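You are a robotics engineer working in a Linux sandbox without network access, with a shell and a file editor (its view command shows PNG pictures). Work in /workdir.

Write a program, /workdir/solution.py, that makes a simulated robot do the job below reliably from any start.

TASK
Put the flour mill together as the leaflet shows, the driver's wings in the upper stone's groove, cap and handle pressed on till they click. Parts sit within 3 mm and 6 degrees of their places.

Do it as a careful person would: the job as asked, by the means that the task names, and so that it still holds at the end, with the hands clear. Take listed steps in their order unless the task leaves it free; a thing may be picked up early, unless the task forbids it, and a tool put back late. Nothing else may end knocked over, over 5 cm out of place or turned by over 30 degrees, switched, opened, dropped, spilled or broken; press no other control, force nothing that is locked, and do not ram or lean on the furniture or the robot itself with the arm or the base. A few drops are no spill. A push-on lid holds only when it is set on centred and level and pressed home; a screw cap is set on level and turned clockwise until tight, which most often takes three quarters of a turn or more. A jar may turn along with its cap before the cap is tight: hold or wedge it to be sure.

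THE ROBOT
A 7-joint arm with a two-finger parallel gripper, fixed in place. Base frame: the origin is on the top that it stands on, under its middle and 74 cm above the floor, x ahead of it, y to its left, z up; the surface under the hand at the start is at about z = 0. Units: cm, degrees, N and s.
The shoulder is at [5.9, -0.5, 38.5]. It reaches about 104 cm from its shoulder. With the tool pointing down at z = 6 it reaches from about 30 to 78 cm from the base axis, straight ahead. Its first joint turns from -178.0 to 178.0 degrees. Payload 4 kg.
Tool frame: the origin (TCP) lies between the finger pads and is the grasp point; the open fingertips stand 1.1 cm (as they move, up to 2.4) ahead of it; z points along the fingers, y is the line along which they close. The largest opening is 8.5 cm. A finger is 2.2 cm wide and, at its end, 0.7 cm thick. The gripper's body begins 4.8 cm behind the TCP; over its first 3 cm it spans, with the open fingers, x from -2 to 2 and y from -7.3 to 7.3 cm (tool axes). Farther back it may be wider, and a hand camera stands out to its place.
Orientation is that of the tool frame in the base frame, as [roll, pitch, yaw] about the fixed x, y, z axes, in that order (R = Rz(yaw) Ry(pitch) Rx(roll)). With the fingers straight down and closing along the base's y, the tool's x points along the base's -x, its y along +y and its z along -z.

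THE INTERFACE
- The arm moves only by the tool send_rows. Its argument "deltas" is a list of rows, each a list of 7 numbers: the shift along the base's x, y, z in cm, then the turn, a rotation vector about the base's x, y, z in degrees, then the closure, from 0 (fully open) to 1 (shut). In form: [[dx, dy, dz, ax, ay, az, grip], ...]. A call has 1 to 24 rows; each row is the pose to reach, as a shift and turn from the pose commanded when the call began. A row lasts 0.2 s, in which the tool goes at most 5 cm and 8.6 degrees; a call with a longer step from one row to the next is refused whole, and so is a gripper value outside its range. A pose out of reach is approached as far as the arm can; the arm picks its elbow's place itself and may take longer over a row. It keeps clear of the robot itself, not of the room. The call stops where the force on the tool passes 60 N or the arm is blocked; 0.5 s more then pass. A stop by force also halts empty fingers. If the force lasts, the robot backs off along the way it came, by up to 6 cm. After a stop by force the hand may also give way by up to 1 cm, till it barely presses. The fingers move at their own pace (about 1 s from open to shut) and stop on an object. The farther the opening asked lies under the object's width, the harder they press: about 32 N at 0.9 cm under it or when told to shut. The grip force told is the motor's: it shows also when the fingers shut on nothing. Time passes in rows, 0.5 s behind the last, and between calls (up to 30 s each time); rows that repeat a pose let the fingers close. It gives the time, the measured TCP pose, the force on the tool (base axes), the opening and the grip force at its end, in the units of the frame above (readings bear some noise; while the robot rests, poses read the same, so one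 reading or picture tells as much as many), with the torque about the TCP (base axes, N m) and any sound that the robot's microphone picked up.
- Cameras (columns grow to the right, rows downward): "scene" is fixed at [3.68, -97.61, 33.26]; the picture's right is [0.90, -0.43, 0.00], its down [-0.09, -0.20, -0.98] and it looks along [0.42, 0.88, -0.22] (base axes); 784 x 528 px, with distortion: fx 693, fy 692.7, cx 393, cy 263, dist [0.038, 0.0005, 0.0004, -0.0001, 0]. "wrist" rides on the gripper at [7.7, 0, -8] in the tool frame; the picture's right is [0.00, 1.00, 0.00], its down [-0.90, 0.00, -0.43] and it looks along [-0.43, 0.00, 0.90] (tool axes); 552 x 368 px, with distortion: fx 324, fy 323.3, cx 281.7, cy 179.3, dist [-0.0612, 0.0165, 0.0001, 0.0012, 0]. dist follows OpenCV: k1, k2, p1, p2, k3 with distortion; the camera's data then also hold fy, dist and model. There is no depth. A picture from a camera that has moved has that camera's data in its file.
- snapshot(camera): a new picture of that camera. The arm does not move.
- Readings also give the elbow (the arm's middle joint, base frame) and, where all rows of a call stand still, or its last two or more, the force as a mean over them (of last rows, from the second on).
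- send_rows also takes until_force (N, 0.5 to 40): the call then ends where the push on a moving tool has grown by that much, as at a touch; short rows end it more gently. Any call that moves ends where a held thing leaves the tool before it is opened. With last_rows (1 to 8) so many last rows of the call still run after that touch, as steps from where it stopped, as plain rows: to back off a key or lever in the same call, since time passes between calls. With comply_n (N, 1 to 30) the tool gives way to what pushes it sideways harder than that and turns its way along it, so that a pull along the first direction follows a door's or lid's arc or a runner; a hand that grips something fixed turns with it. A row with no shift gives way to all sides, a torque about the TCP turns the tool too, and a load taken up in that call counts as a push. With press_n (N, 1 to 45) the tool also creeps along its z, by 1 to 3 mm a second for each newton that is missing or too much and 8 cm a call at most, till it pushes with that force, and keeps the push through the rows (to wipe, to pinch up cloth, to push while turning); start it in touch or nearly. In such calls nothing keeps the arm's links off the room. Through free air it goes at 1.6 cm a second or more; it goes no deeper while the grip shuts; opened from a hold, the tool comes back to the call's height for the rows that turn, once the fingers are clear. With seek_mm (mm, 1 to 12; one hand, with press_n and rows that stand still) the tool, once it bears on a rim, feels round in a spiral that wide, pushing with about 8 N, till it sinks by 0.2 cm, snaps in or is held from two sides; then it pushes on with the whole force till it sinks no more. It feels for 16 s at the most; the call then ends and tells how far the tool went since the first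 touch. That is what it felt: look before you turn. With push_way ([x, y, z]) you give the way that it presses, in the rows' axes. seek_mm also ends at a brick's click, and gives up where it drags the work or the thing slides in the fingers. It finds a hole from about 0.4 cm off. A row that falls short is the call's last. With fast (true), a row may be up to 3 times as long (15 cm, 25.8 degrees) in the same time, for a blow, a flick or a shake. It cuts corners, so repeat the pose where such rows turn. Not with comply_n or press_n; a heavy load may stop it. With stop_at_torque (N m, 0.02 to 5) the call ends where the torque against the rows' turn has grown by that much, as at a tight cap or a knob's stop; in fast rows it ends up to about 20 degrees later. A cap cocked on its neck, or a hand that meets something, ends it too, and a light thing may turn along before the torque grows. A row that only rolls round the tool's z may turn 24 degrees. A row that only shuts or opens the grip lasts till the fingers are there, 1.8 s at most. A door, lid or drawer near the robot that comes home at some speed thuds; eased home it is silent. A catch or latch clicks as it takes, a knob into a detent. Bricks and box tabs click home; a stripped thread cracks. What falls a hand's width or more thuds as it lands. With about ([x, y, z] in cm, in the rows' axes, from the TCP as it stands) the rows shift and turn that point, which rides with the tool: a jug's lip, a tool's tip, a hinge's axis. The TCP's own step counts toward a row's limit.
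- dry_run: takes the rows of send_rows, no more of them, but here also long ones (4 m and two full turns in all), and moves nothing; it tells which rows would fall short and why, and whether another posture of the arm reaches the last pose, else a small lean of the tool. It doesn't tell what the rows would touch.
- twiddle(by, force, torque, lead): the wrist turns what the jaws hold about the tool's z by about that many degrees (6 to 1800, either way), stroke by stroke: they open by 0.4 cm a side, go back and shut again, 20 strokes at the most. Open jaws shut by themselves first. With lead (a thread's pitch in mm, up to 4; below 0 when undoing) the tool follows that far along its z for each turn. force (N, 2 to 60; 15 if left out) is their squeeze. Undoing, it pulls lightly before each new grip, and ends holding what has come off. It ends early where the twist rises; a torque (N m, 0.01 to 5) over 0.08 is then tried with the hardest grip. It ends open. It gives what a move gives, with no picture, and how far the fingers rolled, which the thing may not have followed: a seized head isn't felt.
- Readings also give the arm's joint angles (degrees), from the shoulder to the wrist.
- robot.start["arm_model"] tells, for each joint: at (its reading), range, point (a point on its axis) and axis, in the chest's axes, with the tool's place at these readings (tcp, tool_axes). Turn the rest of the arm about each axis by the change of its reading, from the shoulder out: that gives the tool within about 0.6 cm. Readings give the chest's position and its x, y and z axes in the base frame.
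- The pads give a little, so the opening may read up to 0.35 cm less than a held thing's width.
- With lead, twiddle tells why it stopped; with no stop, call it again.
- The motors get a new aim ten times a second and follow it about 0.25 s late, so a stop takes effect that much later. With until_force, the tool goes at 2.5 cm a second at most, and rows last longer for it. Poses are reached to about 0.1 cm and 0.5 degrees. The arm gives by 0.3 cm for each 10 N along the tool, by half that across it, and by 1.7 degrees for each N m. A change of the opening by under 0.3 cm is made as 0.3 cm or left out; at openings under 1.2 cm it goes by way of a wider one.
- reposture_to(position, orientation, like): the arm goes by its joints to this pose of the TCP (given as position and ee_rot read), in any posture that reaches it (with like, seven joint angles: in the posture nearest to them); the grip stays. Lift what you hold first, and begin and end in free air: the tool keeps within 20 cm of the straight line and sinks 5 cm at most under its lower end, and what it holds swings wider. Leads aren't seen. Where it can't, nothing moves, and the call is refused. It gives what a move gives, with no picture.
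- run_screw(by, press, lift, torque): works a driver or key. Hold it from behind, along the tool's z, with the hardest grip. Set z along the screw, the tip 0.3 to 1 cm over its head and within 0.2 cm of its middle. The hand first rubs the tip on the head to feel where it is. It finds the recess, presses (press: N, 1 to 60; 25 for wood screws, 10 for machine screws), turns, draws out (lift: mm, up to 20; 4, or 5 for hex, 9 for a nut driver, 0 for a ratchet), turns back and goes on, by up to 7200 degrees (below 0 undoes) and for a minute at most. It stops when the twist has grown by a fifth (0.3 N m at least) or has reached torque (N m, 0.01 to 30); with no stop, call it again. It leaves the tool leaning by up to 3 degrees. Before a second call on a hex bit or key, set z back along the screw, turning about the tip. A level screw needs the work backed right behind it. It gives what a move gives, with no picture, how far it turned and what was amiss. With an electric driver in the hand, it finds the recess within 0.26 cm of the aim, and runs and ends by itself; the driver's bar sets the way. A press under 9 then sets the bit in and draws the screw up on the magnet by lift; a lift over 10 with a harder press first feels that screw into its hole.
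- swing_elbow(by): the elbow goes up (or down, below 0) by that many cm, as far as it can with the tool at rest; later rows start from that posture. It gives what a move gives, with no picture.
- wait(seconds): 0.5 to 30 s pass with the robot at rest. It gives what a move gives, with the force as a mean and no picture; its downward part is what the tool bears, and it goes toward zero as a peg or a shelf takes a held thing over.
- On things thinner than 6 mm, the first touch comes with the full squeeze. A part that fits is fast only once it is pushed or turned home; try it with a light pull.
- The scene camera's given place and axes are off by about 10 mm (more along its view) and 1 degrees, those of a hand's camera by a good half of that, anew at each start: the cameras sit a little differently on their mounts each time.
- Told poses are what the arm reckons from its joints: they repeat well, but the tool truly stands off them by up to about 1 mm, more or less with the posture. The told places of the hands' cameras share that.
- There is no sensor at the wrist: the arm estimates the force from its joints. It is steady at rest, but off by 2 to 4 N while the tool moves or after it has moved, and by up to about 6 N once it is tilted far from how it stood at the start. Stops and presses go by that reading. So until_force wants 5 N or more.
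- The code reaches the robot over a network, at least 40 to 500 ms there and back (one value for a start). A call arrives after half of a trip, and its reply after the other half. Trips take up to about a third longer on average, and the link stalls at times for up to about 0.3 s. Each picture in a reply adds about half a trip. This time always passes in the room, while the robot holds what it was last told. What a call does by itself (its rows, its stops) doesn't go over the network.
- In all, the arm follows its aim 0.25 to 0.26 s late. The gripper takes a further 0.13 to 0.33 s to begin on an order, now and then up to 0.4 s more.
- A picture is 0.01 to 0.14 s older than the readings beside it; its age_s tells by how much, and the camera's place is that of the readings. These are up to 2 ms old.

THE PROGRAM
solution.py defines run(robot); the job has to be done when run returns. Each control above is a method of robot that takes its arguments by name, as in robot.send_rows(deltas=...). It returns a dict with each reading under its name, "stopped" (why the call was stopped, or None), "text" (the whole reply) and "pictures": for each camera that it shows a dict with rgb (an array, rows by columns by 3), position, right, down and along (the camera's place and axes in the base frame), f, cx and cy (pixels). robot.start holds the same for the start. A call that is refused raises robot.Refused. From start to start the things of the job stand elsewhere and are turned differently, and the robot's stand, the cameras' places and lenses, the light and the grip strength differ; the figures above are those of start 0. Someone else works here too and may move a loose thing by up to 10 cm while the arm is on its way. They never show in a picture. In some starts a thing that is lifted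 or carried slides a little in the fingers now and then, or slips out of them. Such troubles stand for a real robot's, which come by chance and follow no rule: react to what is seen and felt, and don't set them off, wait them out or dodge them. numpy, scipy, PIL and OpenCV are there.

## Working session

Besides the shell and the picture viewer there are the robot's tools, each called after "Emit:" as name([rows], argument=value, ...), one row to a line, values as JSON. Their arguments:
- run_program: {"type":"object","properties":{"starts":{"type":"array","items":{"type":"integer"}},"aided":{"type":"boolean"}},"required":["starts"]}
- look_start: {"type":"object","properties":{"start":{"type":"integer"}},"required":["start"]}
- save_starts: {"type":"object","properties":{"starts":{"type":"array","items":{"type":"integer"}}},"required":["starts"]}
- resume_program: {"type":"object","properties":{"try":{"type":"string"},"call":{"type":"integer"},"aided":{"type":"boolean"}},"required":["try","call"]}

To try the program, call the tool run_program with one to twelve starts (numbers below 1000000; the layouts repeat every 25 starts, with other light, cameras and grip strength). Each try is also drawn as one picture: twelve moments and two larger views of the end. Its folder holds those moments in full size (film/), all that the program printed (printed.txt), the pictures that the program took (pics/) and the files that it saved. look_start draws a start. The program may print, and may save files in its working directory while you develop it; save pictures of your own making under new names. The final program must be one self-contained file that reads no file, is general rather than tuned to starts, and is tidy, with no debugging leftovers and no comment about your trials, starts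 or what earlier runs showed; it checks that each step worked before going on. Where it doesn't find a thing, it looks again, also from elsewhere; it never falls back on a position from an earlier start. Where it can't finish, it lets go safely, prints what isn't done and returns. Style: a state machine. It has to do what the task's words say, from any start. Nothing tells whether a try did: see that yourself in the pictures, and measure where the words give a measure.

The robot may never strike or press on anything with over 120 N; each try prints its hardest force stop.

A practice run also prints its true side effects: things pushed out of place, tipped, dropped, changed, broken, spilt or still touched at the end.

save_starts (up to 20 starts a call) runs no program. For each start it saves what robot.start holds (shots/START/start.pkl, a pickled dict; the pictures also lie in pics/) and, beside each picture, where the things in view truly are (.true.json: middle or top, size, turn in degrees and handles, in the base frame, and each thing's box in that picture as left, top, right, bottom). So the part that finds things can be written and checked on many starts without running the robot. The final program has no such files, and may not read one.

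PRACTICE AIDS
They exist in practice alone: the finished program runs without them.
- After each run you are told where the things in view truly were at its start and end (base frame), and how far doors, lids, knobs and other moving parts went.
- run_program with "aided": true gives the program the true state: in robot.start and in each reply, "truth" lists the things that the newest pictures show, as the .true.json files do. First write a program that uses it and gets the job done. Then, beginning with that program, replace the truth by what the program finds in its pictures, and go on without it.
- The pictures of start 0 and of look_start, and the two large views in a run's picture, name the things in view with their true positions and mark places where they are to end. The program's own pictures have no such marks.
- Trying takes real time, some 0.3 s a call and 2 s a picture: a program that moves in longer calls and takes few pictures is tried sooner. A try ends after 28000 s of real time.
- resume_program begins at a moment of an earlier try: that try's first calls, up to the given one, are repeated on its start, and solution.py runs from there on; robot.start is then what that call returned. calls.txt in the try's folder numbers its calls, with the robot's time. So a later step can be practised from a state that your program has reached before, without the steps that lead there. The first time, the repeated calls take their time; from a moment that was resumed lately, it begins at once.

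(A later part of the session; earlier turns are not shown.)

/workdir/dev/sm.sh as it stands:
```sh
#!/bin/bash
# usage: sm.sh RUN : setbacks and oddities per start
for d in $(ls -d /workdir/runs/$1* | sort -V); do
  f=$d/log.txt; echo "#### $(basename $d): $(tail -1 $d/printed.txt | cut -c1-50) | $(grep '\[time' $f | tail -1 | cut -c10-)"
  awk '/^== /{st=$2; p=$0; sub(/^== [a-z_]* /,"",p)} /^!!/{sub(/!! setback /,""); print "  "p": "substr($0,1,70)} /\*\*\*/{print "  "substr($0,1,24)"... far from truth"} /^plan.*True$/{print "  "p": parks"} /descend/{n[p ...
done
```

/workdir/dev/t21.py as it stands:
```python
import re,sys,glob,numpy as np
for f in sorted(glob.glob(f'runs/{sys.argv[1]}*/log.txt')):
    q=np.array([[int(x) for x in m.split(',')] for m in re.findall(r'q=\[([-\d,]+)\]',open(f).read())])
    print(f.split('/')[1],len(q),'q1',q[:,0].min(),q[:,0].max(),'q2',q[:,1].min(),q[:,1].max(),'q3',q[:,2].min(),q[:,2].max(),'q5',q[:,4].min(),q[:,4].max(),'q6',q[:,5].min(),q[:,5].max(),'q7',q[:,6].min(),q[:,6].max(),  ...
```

Emit:
run_program(starts=[0,1,2,3,4,5,6,7,8,9,10,11], aided=true)

```text
start 0: the program crashed; ended at 508 s after 221 calls; force stops 0; side effects: mill rynd is still touched; picture: runs/029_start0/film.png
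truly, at the start (base frame, cm): flour mill housing middle [51.8, -12.3, 3.5], turned 39.0 degrees; bed stone middle [39.0, -34.7, 2.1], turned 135.0 degrees; runner stone middle [29.1, -43.5, 2.1], turned 49.0 degrees; wooden hoop middle [15.0, -24.5, 3.4], turned -156.0 degrees; flour drawer middle [31.4, -20.1, 2.9], turned 120.0 degrees; spindle middle [67.5, 19.4, 8.8], turned 45.0 degrees; winged driver middle [70.4, -5.1, 2.2], turned -32.0 degrees; short spring middle [83.7, 9.4, 2.6], turned 114.0 degrees; hopper middle [60.8, 7.8, 3.3], turned 45.0 degrees; bearing bar middle [77.5, -1.9, 1.5], turned -76.0 degrees; mill crank middle [77.8, 9.9, 2.5], turned 45.0 degrees; crank handle middle [87.8, 3.3, 2.1], turned -103.0 degrees; spindle cap middle [74.8, 14.7, 2.0], turned 37.0 degrees; flour mill leaflet middle [34.4, 11.0, 13.3], turned 45.0 degrees; hopper board middle [71.1, 7.4, 1.9], turned 45.0 degrees
truly, at the end (base frame, cm): flour mill housing middle [51.8, -12.3, 3.5], turned 39.0 degrees; bed stone middle [39.0, -34.7, 2.1], turned 135.0 degrees; runner stone middle [29.1, -43.5, 2.1], turned 49.0 degrees; wooden hoop middle [15.0, -24.5, 3.4], turned -156.0 degrees; flour drawer middle [31.4, -20.1, 2.9], turned 120.0 degrees; spindle middle [61.2, -4.6, 4.6], turned 39.0 degrees; winged driver middle [70.7, 0.4, 8.2], turned -29.0 degrees; short spring middle [83.7, 9.4, 2.6], turned 114.0 degrees; hopper middle [60.8, 7.8, 3.3], turned 45.0 degrees; bearing bar middle [77.5, -1.9, 1.5], turned -76.0 degrees; mill crank middle [77.8, 9.9, 2.5], turned 45.0 degrees; crank handle middle [87.8, 3.3, 2.1], turned -103.0 degrees; spindle cap middle [74.8, 14.7, 2.0], turned 37.0 degrees; hopper board middle [71.1, 7.4, 1.9], turned 45.0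 degrees; flour mill leaflet middle [34.4, 11.0, 13.3], turned 45.0 degrees
Traceback (most recent call last):
  File "solution.py", line 2120, in run
    if s in LAB: lab(job,s+SEED)
                 ~~~^^^^^^^^^^^^
  File "solution.py", line 2114, in lab
    job.pick(); let_fall(job,rng.uniform(0.05,0.6))
                ~~~~~~~~^^^^^^^^^^^^^^^^^^^^^^^^^^^
  File "solution.py", line 2097, in let_fall
    legs=job.way_to(within_reach(raised(job.track(job.entry+HOVER),SLIDE)@inverse(job.in_hand)))
                                        ~~~~~~~~~^^^^^^^^^^^^^^^^^
  File "solution.py", line 1582, in track
    frame = between(self.mill_frame(step.bed), self.mill_frame(step.guide), share)
                                               ~~~~~~~~~~~~~~~^^^^^^^^^^^^
  File "solution.py", line 1570, in mill_frame
    local = inverse(housing) @ self.world.at[name]
                               ~~~~~~~~~~~~~^^^^^^
KeyError: 'spindle'

start 1: the program ran to its end; ended at 1910 s after 761 calls; force stops 0; side effects: none; picture: runs/029_start1/film.png
truly, at the start (base frame, cm): flour mill housing middle [50.2, -11.1, 3.5], turned 40.0 degrees; bed stone middle [44.4, -33.4, 2.1], turned 41.0 degrees; runner stone middle [35.0, -48.3, 2.1], turned -171.0 degrees; wooden hoop middle [16.4, -26.4, 3.5], turned 159.0 degrees; flour drawer middle [33.2, -20.6, 2.9], turned -39.0 degrees; spindle middle [67.5, 19.4, 8.8], turned 45.0 degrees; winged driver middle [77.4, -2.4, 2.2], turned 153.0 degrees; short spring middle [76.0, 14.1, 2.6], turned -51.0 degrees; hopper middle [60.8, 7.8, 3.3], turned 45.0 degrees; bearing bar middle [71.5, -8.1, 1.5], turned 164.0 degrees; mill crank middle [89.9, 1.2, 1.0], turned 45.0 degrees; crank handle middle [81.0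, 3.2, 3.3], turned 45.0 degrees; spindle cap middle [73.2, 9.8, 2.0], turned -178.0 degrees; millstone board middle [33.6, -31.6, 0.5], turned 41.0 degrees
truly, at the end (base frame, cm): flour mill housing middle [50.2, -11.1, 3.5], turned 40.0 degrees; wooden hoop middle [49.3, -10.0, 8.9], turned 171.0 degrees; flour drawer middle [33.2, -20.6, 2.9], turned -39.0 degrees; spindle middle [49.3, -10.0, 11.8], turned -50.0 degrees; short spring middle [49.3, -10.0, 13.8], turned 115.0 degrees; hopper middle [49.4, -10.0, 13.3], turned 101.0 degrees; bearing bar middle [49.3, -9.9, 15.8], turned -140.0 degrees; mill crank middle [89.9, 1.2, 1.0], turned 45.0 degrees; crank handle middle [81.0, 3.2, 3.3], turned 45.0 degrees; spindle cap middle [73.2, 9.8, 2.0], turned -178.0 degrees; flour mill leaflet middle [25.3, 26.3, 13.3], turned 41.0 degrees; millstone board middle [33.6, -31.6, 0.5], turned 41.0 degrees
Not done: crank, cap, handle, drawer

start 2: the program crashed; ended at 2644 s after 1129 calls; force stops 0; side effects: mill drawer on the floor; mill rynd is still touched; picture: runs/029_start2/film.png
truly, at the start (base frame, cm): flour mill housing middle [53.6, -11.7, 3.5], turned 49.0 degrees; bed stone middle [48.0, -32.6, 2.1], turned -168.0 degrees; runner stone middle [29.7, -42.8, 2.1], turned -53.0 degrees; wooden hoop middle [16.5, -22.4, 3.4], turned -32.0 degrees; flour drawer middle [36.0, -20.3, 2.9], turned 37.0 degrees; spindle middle [67.5, 19.4, 8.8], turned 45.0 degrees; winged driver middle [67.5, -0.4, 2.2], turned 45.0 degrees; short spring middle [78.1, 6.0, 2.6], turned 117.0 degrees; hopper middle [60.8, 7.8, 3.3], turned 45.0 degrees; bearing bar middle [73.8, -4.0, 1.9], turned 45.0 degrees; mill crank middle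 [81.1, 11.6, 2.5], turned 147.0 degrees; crank handle middle [71.2, 10.2, 2.2], turned 46.0 degrees; spindle cap middle [87.5, 4.8, 2.0], turned 24.0 degrees; millstone board middle [33.9, -29.9, 0.5], turned 37.0 degrees; flour mill leaflet middle [34.0, 11.5, 13.3], turned 43.0 degrees; hopper board middle [71.1, 7.4, 1.9], turned 45.0 degrees
truly, at the end (base frame, cm): flour mill housing middle [53.6, -11.7, 3.5], turned 49.0 degrees; bed stone middle [50.1, -26.6, 2.0], turned 129.0 degrees; runner stone middle [39.8, -34.1, 2.1], turned -78.0 degrees; wooden hoop middle [25.4, -22.4, 3.7], turned -36.0 degrees; spindle middle [62.9, -2.0, 1.5], turned -165.0 degrees; winged driver middle [67.8, -0.2, 8.2], turned 51.0 degrees; hopper middle [37.0, -16.2, 3.3], turned 97.0 degrees; bearing bar middle [74.4, 8.3, 1.9], turned -38.0 degrees; mill crank middle [81.1, 11.5, 2.5], turned 147.0 degrees; crank handle middle [75.4, 17.8, 2.2], turned 43.0 degrees; spindle cap middle [78.8, 7.9, 2.0], turned -111.0 degrees; hopper board middle [71.1, 7.4, 1.9], turned 45.0 degrees
Traceback (most recent call last):
  File "solution.py", line 2120, in run
    if s in LAB: lab(job,s+SEED)
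                 ~~~^^^^^^^^^^^^
  File "solution.py", line 2114, in lab
    job.pick(); let_fall(job,rng.uniform(0.05,0.6))
                ~~~~~~~~^^^^^^^^^^^^^^^^^^^^^^^^^^^
  File "solution.py", line 2097, in let_fall
    legs=job.way_to(within_reach(raised(job.track(job.entry+HOVER),SLIDE)@inverse(job.in_hand)))
                                        ~~~~~~~~~^^^^^^^^^^^^^^^^^
  File "solution.py", line 1582, in track
    frame = between(self.mill_frame(step.bed), self.mill_frame(step.guide), share)
                                               ~~~~~~~~~~~~~~~^^^^^^^^^^^^
  File "solution.py", line 1570, in mill_frame
    local = inverse(housing) @ self.world.at[name]
                               ~~~~~~~~~~~~~^^^^^^
KeyError: 'spindle'

start 3: the program ran to its end; ended at 1120 s after 618 calls; force stops 0; side effects: none; picture: runs/029_start3/film.png
truly, at the start (base frame, cm): flour mill housing middle [55.7, 6.2, 3.5], turned 135.0 degrees; bed stone middle [76.5, -4.1, 2.1], turned 145.0 degrees; runner stone middle [87.5, -21.1, 2.1], turned -93.0 degrees; wooden hoop middle [67.3, -29.5, 3.7], turned -44.0 degrees; flour drawer middle [61.9, -10.7, 2.9], turned -55.0 degrees; spindle middle [23.4, 17.4, 8.8], turned 138.0 degrees; winged driver middle [46.2, 17.1, 2.2], turned 162.0 degrees; short spring middle [38.1, 29.2, 2.6], turned -97.0 degrees; hopper middle [35.4, 11.3, 3.3], turned 138.0 degrees; bearing bar middle [42.5, 25.1, 1.9], turned 50.0 degrees; mill crank middle [32.3, 28.1, 2.5], turned 138.0 degrees; crank handle middle [26.0, 26.6, 2.2], turned -160.0 degrees; spindle cap middle [43.0, 36.5, 1.4], turned 73.0 degrees; flour mill leaflet middle [33.1, -17.4, 13.3], turned 136.0 degrees; hopper board middle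 [35.2, 21.6, 1.9], turned 138.0 degrees; millstone board middle [72.5, -15.9, 0.5], turned 135.0 degrees
truly, at the end (base frame, cm): flour mill housing middle [55.7, 6.2, 3.5], turned 135.0 degrees; bed stone middle [77.0, -4.1, 2.1], turned 142.0 degrees; runner stone middle [87.5, -21.2, 2.1], turned -93.0 degrees; wooden hoop middle [67.3, -29.5, 3.7], turned -44.0 degrees; flour drawer middle [61.9, -10.7, 2.9], turned -55.0 degrees; short spring middle [38.1, 29.2, 2.6], turned -97.0 degrees; bearing bar middle [42.5, 25.1, 1.9], turned 50.0 degrees; mill crank middle [32.3, 28.1, 2.5], turned 138.0 degrees; crank handle middle [26.0, 26.6, 2.2], turned -160.0 degrees; spindle cap middle [43.0, 36.5, 1.4], turned 73.0 degrees; millstone board middle [72.5, -15.9, 0.5], turned 135.0 degrees
Not done: bed stone, runner stone, spindle, driver, spring, hoop, hopper, bar, crank, cap, handle, drawer

start 4: the program ran to its end; ended at 2021 s after 901 calls; force stops 0; side effects: none; picture: runs/029_start4/film.png
truly, at the start (base frame, cm): flour mill housing middle [57.0, 8.3, 3.5], turned 132.0 degrees; bed stone middle [77.2, 3.6, 2.1], turned -85.0 degrees; runner stone middle [95.3, -12.1, 1.9], turned 129.0 degrees; wooden hoop middle [76.2, -24.2, 3.7], turned 54.0 degrees; flour drawer middle [66.4, -9.2, 2.9], turned -54.0 degrees; spindle middle [26.5, 21.6, 8.8], turned 135.0 degrees; winged driver middle [45.7, 23.1, 2.2], turned 68.0 degrees; short spring middle [35.4, 26.3, 2.6], turned -6.0 degrees; hopper middle [38.2, 14.8, 3.3], turned 135.0 degrees; bearing bar middle [50.0, 27.8, 1.9], turned 135.0 degrees; mill crank middle [36.0, 31.8, 2.5], turned 135.0 degrees; crank handle middle [41.6, 49.4, 1.2], turned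 -83.0 degrees; spindle cap middle [30.2, 28.2, 2.0], turned 122.0 degrees; hopper board middle [38.5, 25.1, 1.9], turned 135.0 degrees
truly, at the end (base frame, cm): flour mill housing middle [57.0, 8.3, 3.5], turned 132.0 degrees; wooden hoop middle [56.1, 7.4, 8.9], turned -106.0 degrees; flour drawer middle [61.0, 12.1, 2.7], turned 132.0 degrees; spindle middle [56.1, 7.5, 11.8], turned 132.0 degrees; short spring middle [56.0, 7.4, 13.8], turned 173.0 degrees; hopper middle [56.2, 7.4, 13.3], turned -139.0 degrees; bearing bar middle [56.2, 7.4, 15.8], turned 132.0 degrees; mill crank middle [53.4, 10.5, 18.1], turned 132.0 degrees; crank handle middle [50.5, 13.5, 19.8], turned 167.0 degrees; spindle cap middle [56.1, 7.5, 19.3], turned -134.0 degrees; hopper board middle [38.5, 25.1, 1.9], turned 135.0 degrees; millstone board middle [74.6, -12.0, 0.5], turned 133.0 degrees; bakery box left front ear middle [54.2, 14.6, -21.9], turned to -0.0 degrees (shut 90.0, open 0.0); bakery box front wall middle [47.2, 21.8, -21.9], turned to 0.0 degrees (shut 90.0, open 0.0); bakery box left outer wall middle [49.4, 8.6, -21.9], turned to -0.0 degrees (shut 90.0, open 0.0)
truly, parts that move: bakery box left inner wall turns from 90 (shut) to 0 (open) degrees: -0 at the start, -0 to -0 on the way, -0 at the end; bakery box left front ear turns from 90 (shut) to 0 (open) degrees: -0 at the start, -0 to -0 on the way, -0 at the end; bakery box right outer wall turns from 90 (shut) to 0 (open) degrees: -0 at the start, -0 to -0 on the way, -0 at the end; bakery box front wall turns from 90 (shut) to 0 (open) degrees: 0 at the start, 0 to 0 on the way, 0 at the end; bakery box right front ear turns from 90 (shut) to 0 (open) degrees: -0 at the start, -0 to -0 on the way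, -0 at the end; bakery box left outer wall turns from 90 (shut) to 0 (open) degrees: -0 at the start, -0 to -0 on the way, -0 at the end
The mill is put together.

start 5: the program crashed; ended at 1170 s after 496 calls; force stops 0; side effects: mill bridge is still touched; mill hoop was dropped, not set down; mill hopper was dropped, not set down; picture: runs/029_start5/film.png
truly, at the start (base frame, cm): flour mill housing middle [53.0, 10.9, 3.5], turned 137.0 degrees; bed stone middle [76.9, 6.9, 2.1], turned -51.0 degrees; runner stone middle [90.3, -4.1, 2.1], turned 45.0 degrees; wooden hoop middle [72.1, -19.6, 3.7], turned -131.0 degrees; flour drawer middle [63.7, -7.5, 2.9], turned -51.0 degrees; spindle middle [23.0, 25.1, 8.8], turned 135.0 degrees; winged driver middle [42.8, 25.1, 2.2], turned 135.0 degrees; short spring middle [25.6, 34.5, 2.6], turned -125.0 degrees; hopper middle [34.6, 18.4, 3.3], turned 135.0 degrees; bearing bar middle [46.5, 31.3, 1.9], turned 135.0 degrees; mill crank middle [32.5, 35.4, 2.5], turned 135.0 degrees; crank handle middle [43.7, 40.4, 2.2], turned -178.0 degrees; spindle cap middle [34.4, 41.6, 2.0], turned -129.0 degrees; flour mill leaflet middle [36.4, -11.3, 13.3], turned 137.0 degrees; hopper board middle [35.0, 28.6, 1.9], turned 135.0 degrees
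truly, at the end (base frame, cm): flour mill housing middle [53.0, 10.9, 3.5], turned 137.0 degrees; bed stone middle [76.9, 6.9, 2.1], turned -51.0 degrees; runner stone middle [90.3, -4.1, 2.1], turned 45.0 degrees; wooden hoop middle [55.4, 14.1, 9.3], turned 156.0 degrees; flour drawer middle [63.8, -7.6, 2.9], turned -49.0 degrees; spindle middle [23.0, 25.1, 8.8], turned 135.0 degrees; winged driver middle [42.8, 25.3, 2.2], turned 135.0 degrees; hopper middle [42.8, 19.3, 5.8], turned 29.0 degrees; bearing bar middle [46.4, 31.3, 7.9], turned 135.0 degrees; mill crank middle [32.5, 35.4, 2.5], turned 135.0 degrees; crank handle middle [43.7, 40.3, 2.2], turned -122.0 degrees; spindle cap middle [34.4, 41.6, 2.0], turned -129.0 degrees; hopper board middle [35.0, 28.6, 1.9], turned 135.0 degrees; bakery box front wall middle [43.7, 25.3, -21.9], turned to 0.0 degrees (shut 90.0, open 0.0); bakery box right front ear middle [36.5, 32.3, -21.9], turned to -0.0 degrees (shut 90.0, open 0.0); bakery box left front ear middle [50.7, 18.1, -21.9], turned to -0.0 degrees (shut 90.0, open 0.0)
truly, parts that move: bakery box right front ear turns from 90 (shut) to 0 (open) degrees: -0 at the start, -0 to -0 on the way, -0 at the end; bakery box front wall turns from 90 (shut) to 0 (open) degrees: 0 at the start, 0 to 0 on the way, 0 at the end; bakery box left front ear turns from 90 (shut) to 0 (open) degrees: -0 at the start, -0 to -0 on the way, -0 at the end
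Traceback (most recent call last):
  File "solution.py", line 2120, in run
    if s in LAB: lab(job,s+SEED)
                 ~~~^^^^^^^^^^^^
  File "solution.py", line 2114, in lab
    job.pick(); let_fall(job,rng.uniform(0.05,0.6))
                ~~~~~~~~^^^^^^^^^^^^^^^^^^^^^^^^^^^
  File "solution.py", line 2097, in let_fall
    legs=job.way_to(within_reach(raised(job.track(job.entry+HOVER),SLIDE)@inverse(job.in_hand)))
                                        ~~~~~~~~~^^^^^^^^^^^^^^^^^
  File "solution.py", line 1582, in track
    frame = between(self.mill_frame(step.bed), self.mill_frame(step.guide), share)
                    ~~~~~~~~~~~~~~~^^^^^^^^^^
  File "solution.py", line 1570, in mill_frame
    local = inverse(housing) @ self.world.at[name]
                               ~~~~~~~~~~~~~^^^^^^
KeyError: 'hopper'

start 6: the program crashed; ended at 432 s after 184 calls; force stops 0; side effects: mill rynd is still touched; picture: runs/029_start6/film.png
truly, at the start (base frame, cm): flour mill housing middle [53.8, 2.9, 3.5], turned 135.0 degrees; bed stone middle [72.4, -3.0, 2.1], turned -56.0 degrees; runner stone middle [90.4, -16.0, 2.1], turned 7.0 degrees; wooden hoop middle [76.8, -25.2, 3.7], turned 157.0 degrees; flour drawer middle [60.9, -12.6, 2.9], turned 89.0 degrees; spindle middle [23.0, 18.0, 8.8], turned 135.0 degrees; winged driver middle [42.8, 18.0, 2.2], turned 135.0 degrees; short spring middle [28.2, 27.7, 2.6], turned -75.0 degrees; hopper middle [34.6, 11.3, 3.3], turned 135.0 degrees; bearing bar middle [49.5, 21.0, 1.4], turned 141.0 degrees; mill crank middle [40.9, 39.3, 2.1], turned 164.0 degrees; crank handle middle [45.6, 34.7, 1.6], turned 102.0 degrees; spindle cap middle [33.9, 32.4, 2.0], turned 89.0 degrees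; flour mill leaflet middle [38.7, -22.6, 13.3], turned 134.0 degrees; millstone board middle [73.6, -14.6, 0.5], turned 129.0 degrees
truly, at the end (base frame, cm): flour mill housing middle [53.8, 2.9, 3.5], turned 135.0 degrees; bed stone middle [72.4, -3.0, 2.1], turned -56.0 degrees; runner stone middle [90.4, -16.0, 2.1], turned 7.0 degrees; wooden hoop middle [76.8, -25.2, 3.7], turned 157.0 degrees; flour drawer middle [60.9, -12.6, 2.9], turned 89.0 degrees; spindle middle [48.4, 14.4, 1.3], turned -77.0 degrees; winged driver middle [42.8, 18.0, 8.2], turned 135.0 degrees; short spring middle [28.2, 27.6, 2.6], turned -75.0 degrees; hopper middle [34.7, 11.4, 3.3], turned 135.0 degrees; bearing bar middle [49.5, 21.0, 1.4], turned 145.0 degrees; mill crank middle [40.9, 39.3, 2.1], turned 164.0 degrees; crank handle middle [45.7, 34.6, 1.6], turned 101.0 degrees; spindle cap middle [33.9, 32.4, 2.0], turned 89.0 degrees; hopper board middle [35.0, 21.6, 1.9], turned 135.0 degrees; flour mill leaflet middle [38.7, -22.6, 13.3], turned 134.0 degrees
Traceback (most recent call last):
  File "solution.py", line 2120, in run
    if s in LAB: lab(job,s+SEED)
                 ~~~^^^^^^^^^^^^
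  File "solution.py", line 2114, in lab
    job.pick(); let_fall(job,rng.uniform(0.05,0.6))
                ~~~~~~~~^^^^^^^^^^^^^^^^^^^^^^^^^^^
  File "solution.py", line 2097, in let_fall
    legs=job.way_to(within_reach(raised(job.track(job.entry+HOVER),SLIDE)@inverse(job.in_hand)))
                                        ~~~~~~~~~^^^^^^^^^^^^^^^^^
  File "solution.py", line 1582, in track
    frame = between(self.mill_frame(step.bed), self.mill_frame(step.guide), share)
                                               ~~~~~~~~~~~~~~~^^^^^^^^^^^^
  File "solution.py", line 1570, in mill_frame
    local = inverse(housing) @ self.world.at[name]
                               ~~~~~~~~~~~~~^^^^^^
KeyError: 'spindle'

start 7: the program crashed; ended at 1416 s after 616 calls; force stops 0; side effects: mill bridge is still touched; picture: runs/029_start7/film.png
truly, at the start (base frame, cm): flour mill housing middle [53.3, 11.3, 3.5], turned 131.0 degrees; bed stone middle [76.9, 6.6, 2.1], turned 106.0 degrees; runner stone middle [88.1, -2.1, 2.0], turned 138.0 degrees; wooden hoop middle [71.5, -28.5, 3.3], turned 108.0 degrees; flour drawer middle [62.6, -3.1, 2.9], turned -146.0 degrees; spindle middle [23.0, 25.1, 8.8], turned 135.0 degrees; winged driver middle [42.8, 25.1, 2.2], turned 135.0 degrees; short spring middle [28.3, 34.5, 2.6], turned -44.0 degrees; hopper middle [32.4, 20.2, 3.3], turned -56.0 degrees; bearing bar middle [49.4, 32.7, 1.9], turned 138.0 degrees; mill crank middle [37.3, 34.4, 2.5], turned 48.0 degrees; crank handle middle [44.7, 46.0, 1.2], turned -12.0 degrees; spindle cap middle [39.0, 30.1, 2.0], turned 132.0 degrees; flour mill leaflet middle [34.0, -9.1, 13.3], turned 134.0 degrees; millstone board middle [72.5, -8.8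, 0.5], turned 135.0 degrees
truly, at the end (base frame, cm): flour mill housing middle [53.3, 11.3, 3.5], turned 131.0 degrees; bed stone middle [76.9, 6.6, 2.1], turned 106.0 degrees; runner stone middle [88.1, -2.1, 2.0], turned 138.0 degrees; wooden hoop middle [62.4, -11.1, 5.4], turned 154.0 degrees; flour drawer middle [62.6, -3.0, 2.9], turned -145.0 degrees; spindle middle [23.0, 25.1, 8.8], turned 135.0 degrees; winged driver middle [37.6, 27.4, 2.2], turned 138.0 degrees; short spring middle [26.1, 30.6, 2.6], turned 39.0 degrees; hopper middle [41.3, 19.1, 5.6], turned -40.0 degrees; bearing bar middle [49.1, 32.3, 7.9], turned 138.0 degrees; mill crank middle [37.3, 34.4, 2.5], turned 48.0 degrees; crank handle middle [44.7, 46.0, 1.2], turned -12.0 degrees; spindle cap middle [39.0, 30.1, 2.0], turned 132.0 degrees; hopper board middle [35.0, 28.6, 1.9], turned 135.0 degrees
Traceback (most recent call last):
  File "solution.py", line 2120, in run
    if s in LAB: lab(job,s+SEED)
                 ~~~^^^^^^^^^^^^
  File "solution.py", line 2114, in lab
    job.pick(); let_fall(job,rng.uniform(0.05,0.6))
                ~~~~~~~~^^^^^^^^^^^^^^^^^^^^^^^^^^^
  File "solution.py", line 2097, in let_fall
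    legs=job.way_to(within_reach(raised(job.track(job.entry+HOVER),SLIDE)@inverse(job.in_hand)))
                                        ~~~~~~~~~^^^^^^^^^^^^^^^^^
  File "solution.py", line 1582, in track
    frame = between(self.mill_frame(step.bed), self.mill_frame(step.guide), share)
                    ~~~~~~~~~~~~~~~^^^^^^^^^^
  File "solution.py", line 1570, in mill_frame
    local = inverse(housing) @ self.world.at[name]
                               ~~~~~~~~~~~~~^^^^^^
KeyError: 'hopper'

start 8: the program crashed; ended at 807 s after 290 calls; force stops 0; side effects: mill hopper is still touched; picture: runs/029_start8/film.png
truly, at the start (base frame, cm): flour mill housing middle [58.1, 7.8, 3.5], turned 137.0 degrees; bed stone middle [74.3, 0.2, 2.1], turned 135.0 degrees; runner stone middle [90.4, -9.7, 2.1], turned 136.0 degrees; wooden hoop middle [81.2, -26.9, 3.7], turned -124.0 degrees; flour drawer middle [63.1, -12.9, 2.9], turned -117.0 degrees; spindle middle [26.5, 21.6, 8.8], turned 135.0 degrees; winged driver middle [48.4, 19.5, 2.2], turned 105.0 degrees; short spring middle [40.2, 25.1, 2.6], turned 32.0 degrees; hopper middle [38.2, 14.9, 3.3], turned 135.0 degrees; bearing bar middle [53.9, 30.3, 1.9], turned -51.0 degrees; mill crank middle [36.0, 31.8, 2.5], turned 135.0 degrees; crank handle middle [43.2, 43.2, 1.7], turned 93.0 degrees; spindle cap middle [45.7, 38.6, 2.0], turned -116.0 degrees; flour mill leaflet middle [36.1, -12.6, 13.3], turned 133.0 degrees; millstone board middle [76.5, -14.0, 0.5], turned 136.0 degrees
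truly, at the end (base frame, cm): flour mill housing middle [58.1, 7.8, 3.5], turned 137.0 degrees; bed stone middle [74.3, 0.2, 2.1], turned 135.0 degrees; runner stone middle [90.4, -9.7, 2.1], turned 136.0 degrees; wooden hoop middle [73.5, -3.5, 5.2], turned 135.0 degrees; flour drawer middle [63.1, -12.9, 2.9], turned -117.0 degrees; winged driver middle [48.4, 19.5, 2.2], turned 105.0 degrees; short spring middle [43.9, 25.8, 2.6], turned 30.0 degrees; hopper middle [38.4, 14.7, 9.3], turned 137.0 degrees; bearing bar middle [53.9, 30.3, 1.9], turned -51.0 degrees; mill crank middle [36.0, 31.8, 2.5], turned 135.0 degrees; crank handle middle [43.3, 43.1, 1.7], turned 88.0 degrees; spindle cap middle [45.7, 38.6, 2.0], turned -116.0 degrees; hopper board middle [38.5, 25.1, 1.9], turned 135.0 degrees; flour mill leaflet middle [36.2, -12.5, 13.3], turned 133.0 degrees
Traceback (most recent call last):
  File "solution.py", line 2120, in run
    if s in LAB: lab(job,s+SEED)
                 ~~~^^^^^^^^^^^^
  File "solution.py", line 2114, in lab
    job.pick(); let_fall(job,rng.uniform(0.05,0.6))
                ~~~~~~~~^^^^^^^^^^^^^^^^^^^^^^^^^^^
  File "solution.py", line 2097, in let_fall
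    legs=job.way_to(within_reach(raised(job.track(job.entry+HOVER),SLIDE)@inverse(job.in_hand)))
                                        ~~~~~~~~~^^^^^^^^^^^^^^^^^
  File "solution.py", line 1582, in track
    frame = between(self.mill_frame(step.bed), self.mill_frame(step.guide), share)
                    ~~~~~~~~~~~~~~~^^^^^^^^^^
  File "solution.py", line 1570, in mill_frame
    local = inverse(housing) @ self.world.at[name]
                               ~~~~~~~~~~~~~^^^^^^
KeyError: 'hoop'

start 9: the program ran to its end; ended at 2998 s after 1269 calls; force stops 0; side effects: none; picture: runs/029_start9/film.png
truly, at the start (base frame, cm): flour mill housing middle [51.2, 10.3, 3.5], turned 138.0 degrees; bed stone middle [76.0, 4.4, 2.1], turned 31.0 degrees; runner stone middle [92.4, -8.9, 1.9], turned 29.0 degrees; wooden hoop middle [74.9, -17.5, 3.7], turned -137.0 degrees; flour drawer middle [62.2, -7.3, 2.9], turned 134.0 degrees; spindle middle [23.0, 25.1, 8.8], turned 135.0 degrees; winged driver middle [42.9, 30.3, 2.2], turned 151.0 degrees; short spring middle [33.1, 29.0, 2.6], turned -17.0 degrees; hopper middle [34.6, 18.4, 3.3], turned 135.0 degrees; bearing bar middle [53.7, 28.0, 1.4], turned -30.0 degrees; mill crank middle [27.5, 34.6, 2.5], turned 73.0 degrees; crank handle middle [39.6, 41.1, 2.2], turned -40.0 degrees; spindle cap middle [40.4, 47.0, 1.0], turned 97.0 degrees; hopper board middle [35.0, 28.6, 1.9], turned 135.0 degrees
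truly, at the end (base frame, cm): flour mill housing middle [51.2, 10.2, 3.5], turned 138.0 degrees; wooden hoop middle [50.4, 9.3, 8.9], turned -89.0 degrees; flour drawer middle [54.9, 14.2, 2.7], turned 138.0 degrees; spindle middle [50.4, 9.3, 11.8], turned -132.0 degrees; short spring middle [50.4, 9.3, 13.8], turned 66.0 degrees; hopper middle [50.4, 9.3, 13.3], turned 137.0 degrees; bearing bar middle [50.4, 9.2, 15.8], turned -42.0 degrees; mill crank middle [47.5, 12.0, 18.1], turned 139.0 degrees; crank handle middle [44.4, 14.7, 19.8], turned 123.0 degrees; spindle cap middle [50.5, 9.3, 19.3], turned -11.0 degrees; hopper board middle [35.0, 28.6, 1.9], turned 135.0 degrees; millstone board middle [71.8, -8.4, 0.5], turned 134.0 degrees
The mill is put together.

start 10: the program crashed; ended at 1043 s after 439 calls; force stops 0; side effects: mill hoop on the floor; mill hopper is still touched; picture: runs/029_start10/film.png
truly, at the start (base frame, cm): flour mill housing middle [52.0, -9.3, 3.5], turned 44.0 degrees; bed stone middle [46.3, -30.9, 2.1], turned -158.0 degrees; runner stone middle [35.1, -49.0, 2.0], turned 76.0 degrees; wooden hoop middle [21.2, -28.0, 3.7], turned 22.0 degrees; flour drawer middle [37.1, -22.0, 2.9], turned 106.0 degrees; spindle middle [67.5, 19.4, 8.8], turned 45.0 degrees; winged driver middle [66.3, -3.0, 2.2], turned -129.0 degrees; short spring middle [85.6, 4.7, 2.6], turned -161.0 degrees; hopper middle [60.8, 7.8, 3.3], turned 45.0 degrees; bearing bar middle [73.8, -4.0, 1.9], turned 45.0 degrees; mill crank middle [77.8, 9.9, 2.5], turned 45.0 degrees; crank handle middle [82.2, 8.0, 2.2], turned -65.0 degrees; spindle cap middle [77.8, 15.4, 2.0], turned 30.0 degrees; flour mill leaflet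 middle [34.9, 11.2, 13.3], turned 47.0 degrees; hopper board middle [71.1, 7.4, 1.9], turned 45.0 degrees
truly, at the end (base frame, cm): flour mill housing middle [52.0, -9.3, 3.5], turned 44.0 degrees; bed stone middle [46.3, -30.9, 2.1], turned -158.0 degrees; runner stone middle [35.1, -49.0, 2.0], turned 76.0 degrees; flour drawer middle [35.7, -22.6, 2.9], turned 104.0 degrees; spindle middle [67.5, 19.4, 8.8], turned 45.0 degrees; winged driver middle [68.4, 5.8, 2.2], turned -117.0 degrees; short spring middle [75.9, 12.4, 2.0], turned -123.0 degrees; hopper middle [61.0, 7.8, 8.7], turned 45.0 degrees; bearing bar middle [73.8, -4.0, 1.9], turned 45.0 degrees; mill crank middle [77.8, 9.9, 2.5], turned 45.0 degrees; crank handle middle [82.0, 7.9, 2.2], turned -131.0 degrees; spindle cap middle [77.8, 15.4, 2.0], turned 30.0 degrees; hopper board middle [71.1, 7.4, 1.9], turned 45.0 degrees; flour mill leaflet middle [34.9, 11.2, 13.3], turned 47.0 degrees
Traceback (most recent call last):
  File "solution.py", line 2120, in run
    if s in LAB: lab(job,s+SEED)
                 ~~~^^^^^^^^^^^^
  File "solution.py", line 2114, in lab
    job.pick(); let_fall(job,rng.uniform(0.05,0.6))
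                ~~~~~~~~^^^^^^^^^^^^^^^^^^^^^^^^^^^
  File "solution.py", line 2097, in let_fall
    legs=job.way_to(within_reach(raised(job.track(job.entry+HOVER),SLIDE)@inverse(job.in_hand)))
                                        ~~~~~~~~~^^^^^^^^^^^^^^^^^
  File "solution.py", line 1582, in track
    frame = between(self.mill_frame(step.bed), self.mill_frame(step.guide), share)
                    ~~~~~~~~~~~~~~~^^^^^^^^^^
  File "solution.py", line 1570, in mill_frame
    local = inverse(housing) @ self.world.at[name]
                               ~~~~~~~~~~~~~^^^^^^
KeyError: 'hoop'

start 11: the program ran to its end; ended at 2031 s after 877 calls; force stops 0; side effects: none; picture: runs/029_start11/film.png
truly, at the start (base frame, cm): flour mill housing middle [52.4, -11.3, 3.5], turned 45.0 degrees; bed stone middle [44.5, -33.7, 2.1], turned -116.0 degrees; runner stone middle [25.6, -42.5, 2.1], turned -170.0 degrees; wooden hoop middle [17.9, -25.0, 3.6], turned 133.0 degrees; flour drawer middle [32.2, -16.5, 2.9], turned 112.0 degrees; spindle middle [67.5, 19.4, 8.8], turned 45.0 degrees; winged driver middle [67.7, 14.6, 2.2], turned -136.0 degrees; short spring middle [71.1, 13.1, 2.6], turned 45.0 degrees; hopper middle [59.3, 5.4, 3.3], turned -36.0 degrees; bearing bar middle [71.2, -6.4, 1.9], turned -15.0 degrees; mill crank middle [77.8, 9.9, 2.5], turned 45.0 degrees; crank handle middle [74.9, 17.3, 2.2], turned -178.0 degrees; spindle cap middle [85.7, -1.7, 1.0], turned -168.0 degrees; millstone board middle [33.2, -31.2, 0.5], turned 48.0 degrees
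truly, at the end (base frame, cm): flour mill housing middle [52.4, -11.3, 3.5], turned 45.0 degrees; wooden hoop middle [51.6, -10.4, 8.9], turned 38.0 degrees; flour drawer middle [56.2, -15.3, 2.7], turned 45.0 degrees; short spring middle [51.5, -10.4, 13.8], turned 23.0 degrees; hopper middle [51.6, -10.4, 13.3], turned -140.0 degrees; bearing bar middle [51.7, -10.4, 15.8], turned -135.0 degrees; mill crank middle [54.4, -7.7, 18.1], turned 44.0 degrees; crank handle middle [57.4, -4.8, 19.8], turned -81.0 degrees; spindle cap middle [51.5, -10.5, 19.3], turned -150.0 degrees; millstone board middle [33.1, -31.3, 0.5], turned 48.0 degrees; hopper board middle [71.1, 7.4, 1.9], turned 45.0 degrees; flour mill leaflet middle [36.2, 14.2, 13.3], turned 51.0 degrees
The mill is put together.
```

```bash
cd /workdir; for s in 1 3 4 9 11; do dev/sm.sh 029_start$s | awk -v s="029_start$s:" '/^####/{p=($2==s)} p'; done; for s in 0 2 5 6 7 8 10; do echo "## $s"; grep '^LAB' runs/029_start$s/log.txt | grep -v ' 0 measure' | sed 's/  */ /g; s/at \[[^]]*\] yaw [-0-9.]*//; s/LAB //' | cut -c1-110; done; python dev/t21.py 029
```

```text
#### 029_start1: Not done: crank, cap, handle, drawer | 21:00:22 cpu 346 sim 1903 send_rows 1338 wait 128 snapshot 112 swing_elbow 39
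  seek crank 0.42 at [30.6... far from truth
  measure crank 0.21 at [2... far from truth
  seek crank 0.4 at [25.07... far from truth
  measure crank 0.34 at [2... far from truth
  seek crank 0.36 at [35.3... far from truth
  measure crank 0.35 at [3... far from truth
  seek crank 0.35 at [33.5... far from truth
  measure crank 0.34 at [3... far from truth
  seek crank 0.36 at [23.8... far from truth
  measure crank 0.21 at [2... far from truth
  seek crank 0.3 at [19.04... far from truth
  measure crank 0.16 at [1... far from truth
  seek crank 0.32 at [31.5... far from truth
  measure crank 0.09 at [3... far from truth
#### 029_start3: Not done: bed stone, runner stone, spindle, driver | 20:50:37 cpu 177 sim 1103 send_rows 1026 wait 79 snapshot 50 swing_elbow 6
  mount [-0.73  0.47  1.67... far from truth
  seek board 0.37 at [ 73.... far from truth
  socket [0.36 0.17 0.11 0... far from truth
  seek hopper 0.52 at [35.... far from truth
  seek bed stone 0.48 at [... far from truth
  seek runner stone 0.43 a... far from truth
  seek driver 0.46 at [46.... far from truth
  seek cap 0.68 at [42.86 ... far from truth
  seek drawer 0.41 at [ 62... far from truth
  seek hoop 0.44 at [ 67.8... far from truth
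  seek crank 0.37 at [ 45.... far from truth
  seek spring 0.43 at [37.... far from truth
  seek handle 0.57 at [25.... far from truth
      2   bed stone: insert it does not go in
#### 029_start4: The mill is put together. | 21:06:25 cpu 322 sim 1999 send_rows 1659 wait 137 snapshot 94 swing_elbow 36
      2   seek crank 0.35 at [ 55.... far from truth
  runner stone: parks
  held 0.49 [ 0.35  0.25 -... far from truth
  held 0.55 [ 0.04 -0.02 -... far from truth
  cap: carry stopped on the way: stopped in row 15: the held thing left the t
  cap: pick it is not in the fingers
  measure cap 0.08 at [49.... far from truth
  cap: parks
  pecks cap:5 handle:3
#### 029_start9: The mill is put together. | 21:29:10 cpu 360 sim 2970 send_rows 2796 wait 262 snapshot 174 swing_elbow 34
      2   seek crank 0.32 at [ 53.... far from truth
  nudge runner stone
  held 0.33 [ 0.05 -0.02 -... far from truth
  held 0.35 [-0.    0.01  ... far from truth
  held 0.38 [-0.    0.01  ... far from truth
  held 0.39 [ 0.01  0.01 -... far from truth
  held 0.31 [ 0.    0.01 -... far from truth
  held 0.29 [ 0.01  0.01 -... far from truth
  held 0.28 [-0.    0.02 -... far from truth
  spindle: insert it does not go in
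  held 0.31 [-0.01 -0.01  ... far from truth
  held 0.38 [ 0.   -0.    ... far from truth
  held 0.43 [ 0.01 -0.    ... far from truth
  held 0.42 [ 0.01  0.   -... far from truth
#### 029_start11: The mill is put together. | 21:04:59 cpu 296 sim 2007 send_rows 1634 wait 136 snapshot 104 swing_elbow 30
  held 0.47 [-0.34 -0.18 -... far from truth
  held 0.62 [-0.02  0.   -... far from truth
  check 0.2 [0.23 0.11] at... far from truth
  cap: check it is not on the mill
  measure cap 0.13 at [50.... far from truth
  handle: parks
  nudge cap
## 0
fall spindle [56.17 -5.96 12.31]
spindle 1 None none TRUE [61.2, -4.6, 4.6] 65
!! driver 0 it has moved
driver 1 find  tilt 0.0 ERR [-0.05 -0. 0.02] y-0.1 t0 TRUE [70.7, 0.5, 2.2] 0
## 2
fall spring [71.36 16.2 18.5 ]
spring 1 find  tilt 0.0 ERR [ 0.08 0.04 -0.14] y0.0 t0 TRUE [74.2, 16.9, 2.6] 0
spring 2 measure  tilt 0.0 ERR [0.06 0.01 0.03] y0.0 t0 TRUE [77.2, 18.7, 2.6] 0
fall hoop [ 19.78 -23.54 8.66]
hoop 1 measure  tilt 0.3 ERR [ 0.03 -0.01 0.12] y0.0 t0 TRUE [20.8, -23.0, 3.7] 0
fall hoop [ 25.29 -23.39 9.55]
hoop 2 measure  tilt 0.0 ERR [ 0.05 -0.02 0.14] y0.0 t0 TRUE [25.4, -22.4, 3.7] 0
fall hopper [ 39.11 -18.46 17.64]
hopper 1 find  tilt 8.8 ERR [0.07 0.01 0.07] y0.0 t-0 TRUE [44.8, -14.5, 8.3] 9
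fall hopper [ 31.33 -20.55 19.14]
hopper 2 find  tilt 0.0 ERR [ 0.13 -0.01 0.07] y0.0 t0 TRUE [37.0, -16.2, 3.3] 0
fall bar [72. 7.71 14.8 ]
bar 1 measure  tilt 0.0 ERR [ 0.07 -0.01 0.03] y-0.4 t0 TRUE [72.4, 5.9, 1.9] 0
fall bar [75.67 9.15 12.62]
bar 2 measure  tilt 0.0 ERR [0.05 0.04 0. ] y0.3 t0 TRUE [74.4, 8.3, 1.9] 0
!! crank 0 it has moved
crank 1 find  tilt 97.0 ERR [-54.12 -14.31 -1.52] y-106.9 t97 *** TRUE [81.1, 11.6, 2.5] 0
!! crank 1 it has moved
crank 2 find  tilt 67.8 ERR [-60.07 -8.26 -0.59] y-105.5 t68 *** TRUE [81.1, 11.6, 2.5] 0
fall cap [76.44 14.17 16.05]
cap 1 find  tilt 178.3 ERR [0.14 0.08 0.13] y0.0 t-2 TRUE [78.8, 7.9, 2.0] 180
!! cap 1 no grip will do
cap 2 measure  tilt 179.0 ERR [0.1 0.08 0.13] y0.0 t-1 TRUE [78.8, 7.9, 2.0] 180
!! cap 2 no grip will do
handle 0 find  tilt 84.4 ERR [0.06 0.02 0.06] y0.0 t-1 TRUE [75.4, 17.8, 2.2] 85
!! handle 0 no grip will do
handle 1 measure  tilt 84.1 ERR [0.07 0.02 0.07] y0.0 t-1 TRUE [75.4, 17.8, 2.2] 85
!! handle 1 no grip will do
handle 2 measure  tilt 84.4 ERR [0.06 0.03 0.04] y0.0 t-1 TRUE [75.4, 17.8, 2.2] 85
!! handle 2 no grip will do
drawer 0 find  tilt 0.0 ERR [0.12 0.01 0.03] y-0.0 t0 TRUE [38.8, -29.7, 2.9] 0
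fall drawer [ 57.19 -28.24 8.95]
drawer 1 measure  tilt 91.7 ERR [0.29 0.18 0.06] y110.8 t55 TRUE [53.3, -26.6, 3.3] 37
!! drawer 1 no grip will do
drawer 2 measure  tilt 89.2 ERR [-0.02 -0.21 -0.11] y-79.3 t52 TRUE [53.3, -26.6, 3.3] 37
!! drawer 2 no grip will do
fall bed stone [ 50.05 -26.35 10.22]
bed stone 1 find  tilt 9.1 ERR [ 0.29 0.04 -0.7 ] y0.0 t-11 *** TRUE [49.3, -29.8, 3.7] 20
fall bed stone [ 49.9 -28.87 10.79]
bed stone 2 measure  tilt 9.0 ERR [0.08 0.04 0.1 ] y0.0 t-0 TRUE [50.1, -26.6, 2.0] 9
!! bed stone 2 no grip will do
fall runner stone [ 37.92 -35.32 8.49]
runner stone 1 find  tilt 0.0 ERR [0.12 0.03 0.09] y0.3 t0 TRUE [36.0, -37.8, 2.1] 0
fall runner stone [ 41.89 -30.83 8.47]
runner stone 2 find  tilt 0.0 ERR [ 0.11 -0.03 0.07] y-0.4 t0 TRUE [39.8, -34.1, 2.1] 0
fall spindle [59.05 -3.14 11.74]
spindle 1 None none TRUE [62.9, -2.0, 1.5] 91
## 5
fall spring [24.4 30.24 16.21]
spring 1 find  tilt 98.3 ERR [-0.03 0.01 0.14] y0.0 t8 TRUE [27.1, 35.4, 2.0] 90
fall spring [23.07 44. 5.42]
spring 2 find  tilt 92.2 ERR [-0.05 0. 0.06] y0.0 t2 TRUE [21.8, 39.1, 1.0] 90
fall hoop [58.76 -0.49 17.36]
hoop 1 find  tilt 13.0 ERR [ 0.13 0.28 -0.48] y0.0 t-5 TRUE [66.9, -5.3, 5.3] 18
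fall hoop [54.82 7.49 20.69]
hoop 2 find  tilt 4.9 ERR [-0.08 0.09 0.22] y0.0 t-0 TRUE [54.8, 14.7, 9.3] 5
fall hopper [44.32 22.96 15.66]
hopper 1 measure  tilt 15.4 ERR [-0.12 0.14 0.22] y0.0 t-1 TRUE [43.4, 21.0, 4.4] 16
fall hopper [52.75 16.61 21.88]
hopper 2 None none TRUE [42.8, 19.3, 5.8] 35
## 6
fall spindle [44.75 11.31 11.7 ]
spindle 1 None none TRUE [48.4, 14.4, 1.3] 97
## 7
fall driver [33.34 26.53 14.43]
driver 1 find  tilt 0.0 ERR [ 0.01 -0.05 0.21] y0.3 t0 TRUE [39.1, 27.1, 2.2] 0
fall driver [33.45 27.29 12.3 ]
driver 2 find  tilt 0.0 ERR [-0.03 -0.02 0.19] y-0.2 t0 TRUE [37.6, 27.3, 2.2] 0
fall spring [25.4 29.39 15.89]
!! spring 1 stopped on the way: it fell short
!! spring 2 stopped on the way: it fell short
fall hoop [ 70.71 -22.88 8.69]
hoop 1 find  tilt 6.7 ERR [ 0.02 -0.02 0.19] y0.0 t-0 TRUE [68.0, -27.6, 3.4] 7
fall hoop [65.85 -9.24 14.41]
hoop 2 find  tilt 9.9 ERR [-0. -0.16 -0.65] y0.0 t-8 *** TRUE [62.4, -11.1, 5.4] 18
fall hopper [43.14 15.53 9.92]
hopper 1 find  tilt 1.4 ERR [ 0.03 -0.07 0.19] y0.0 t0 TRUE [40.4, 19.2, 3.4] 1
fall hopper [41.63 17.31 8.13]
hopper 2 None none TRUE [41.3, 19.1, 5.6] 32
!! bar 0 it is not in the fingers
bar 1 measure  tilt 0.0 ERR [ 0.05 -0.1 0.12] y-0.3 t0 TRUE [49.0, 32.4, 1.9] 0
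## 8
!! spring 0 it has moved
spring 1 find  tilt 0.0 ERR [0.04 0.03 0.04] y0.0 t0 TRUE [45.8, 25.8, 2.6] 0
fall spring [42.42 25.75 9.71]
spring 2 measure  tilt 0.0 ERR [-0.01 -0.02 0.04] y0.0 t0 TRUE [43.9, 25.8, 2.6] 0
fall hoop [62.6 -2.31 19.07]
hoop 1 None none TRUE [73.5, -3.5, 5.2] 15
!! hopper 0 it is not in the fingers
hopper 1 measure  tilt 0.0 ERR [0.11 0.11 0.26] y0.0 t0 TRUE [38.3, 14.7, 3.3] 0
## 10
fall driver [68.1 10.27 16.42]
driver 1 find  tilt 0.0 ERR [-0.02 0.12 -0.16] y0.7 t0 TRUE [67.9, 3.1, 2.2] 0
fall driver [68.29 12.27 15.73]
driver 2 find  tilt 0.0 ERR [ 0. 0.1 -0.19] y0.3 t0 TRUE [68.4, 5.8, 2.2] 0
fall spring [76.89 13.35 14.77]
spring 1 find  tilt 91.3 ERR [-0. 0.09 -0.27] y0.0 t1 TRUE [75.2, 11.0, 2.0] 90
fall spring [78.76 16.07 10.35]
spring 2 find  tilt 95.1 ERR [ 0.05 0.1 -0.31] y0.0 t5 TRUE [75.9, 12.4, 2.0] 90
!! spring 2 no grip will do
fall hoop [ 42.76 -19.2 17.68]
hoop 1 measure  tilt 19.6 ERR [ 0.06 0.12 -0.47] y0.0 t-3 TRUE [40.5, -18.9, 4.9] 23
fall hoop [ 45.75 -14.72 18.84]
hoop 2 None none TRUE [-32.2, -278.7, -68.1] 90
029_start0 165 q1 -80 48 q2 3 69 q3 -48 43 q5 -37 32 q6 28 95 q7 -110 143 short 0
029_start1 604 q1 -82 98 q2 -8 82 q3 -63 94 q5 -60 60 q6 13 102 q7 -172 164 short 2
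029_start10 343 q1 -79 51 q2 5 82 q3 -81 48 q5 -63 48 q6 20 97 q7 -121 141 short 0
029_start11 705 q1 -88 38 q2 -10 84 q3 -44 71 q5 -67 46 q6 4 104 q7 -140 127 short 0
029_start2 888 q1 -103 53 q2 -20 81 q3 -62 99 q5 -64 66 q6 9 93 q7 -145 167 short 1
029_start3 540 q1 -40 51 q2 -2 80 q3 -54 53 q5 -39 39 q6 34 96 q7 -117 152 short 0
029_start4 728 q1 -56 77 q2 0 87 q3 -45 57 q5 -88 62 q6 6 98 q7 -120 173 short 0
029_start5 388 q1 -42 104 q2 -3 71 q3 -52 55 q5 -54 54 q6 3 102 q7 -123 149 short 0
029_start6 138 q1 -47 68 q2 -10 63 q3 -41 54 q5 -41 55 q6 3 89 q7 -148 108 short 1
029_start7 484 q1 -47 114 q2 -3 74 q3 -51 59 q5 -57 54 q6 16 98 q7 -174 126 short 4
029_start8 223 q1 -54 77 q2 -9 82 q3 -56 50 q5 -73 55 q6 5 101 q7 -143 166 short 2
029_start9 1042 q1 -59 92 q2 1 83 q3 -52 62 q5 -63 75 q6 2 92 q7 -130 137 short 1
```

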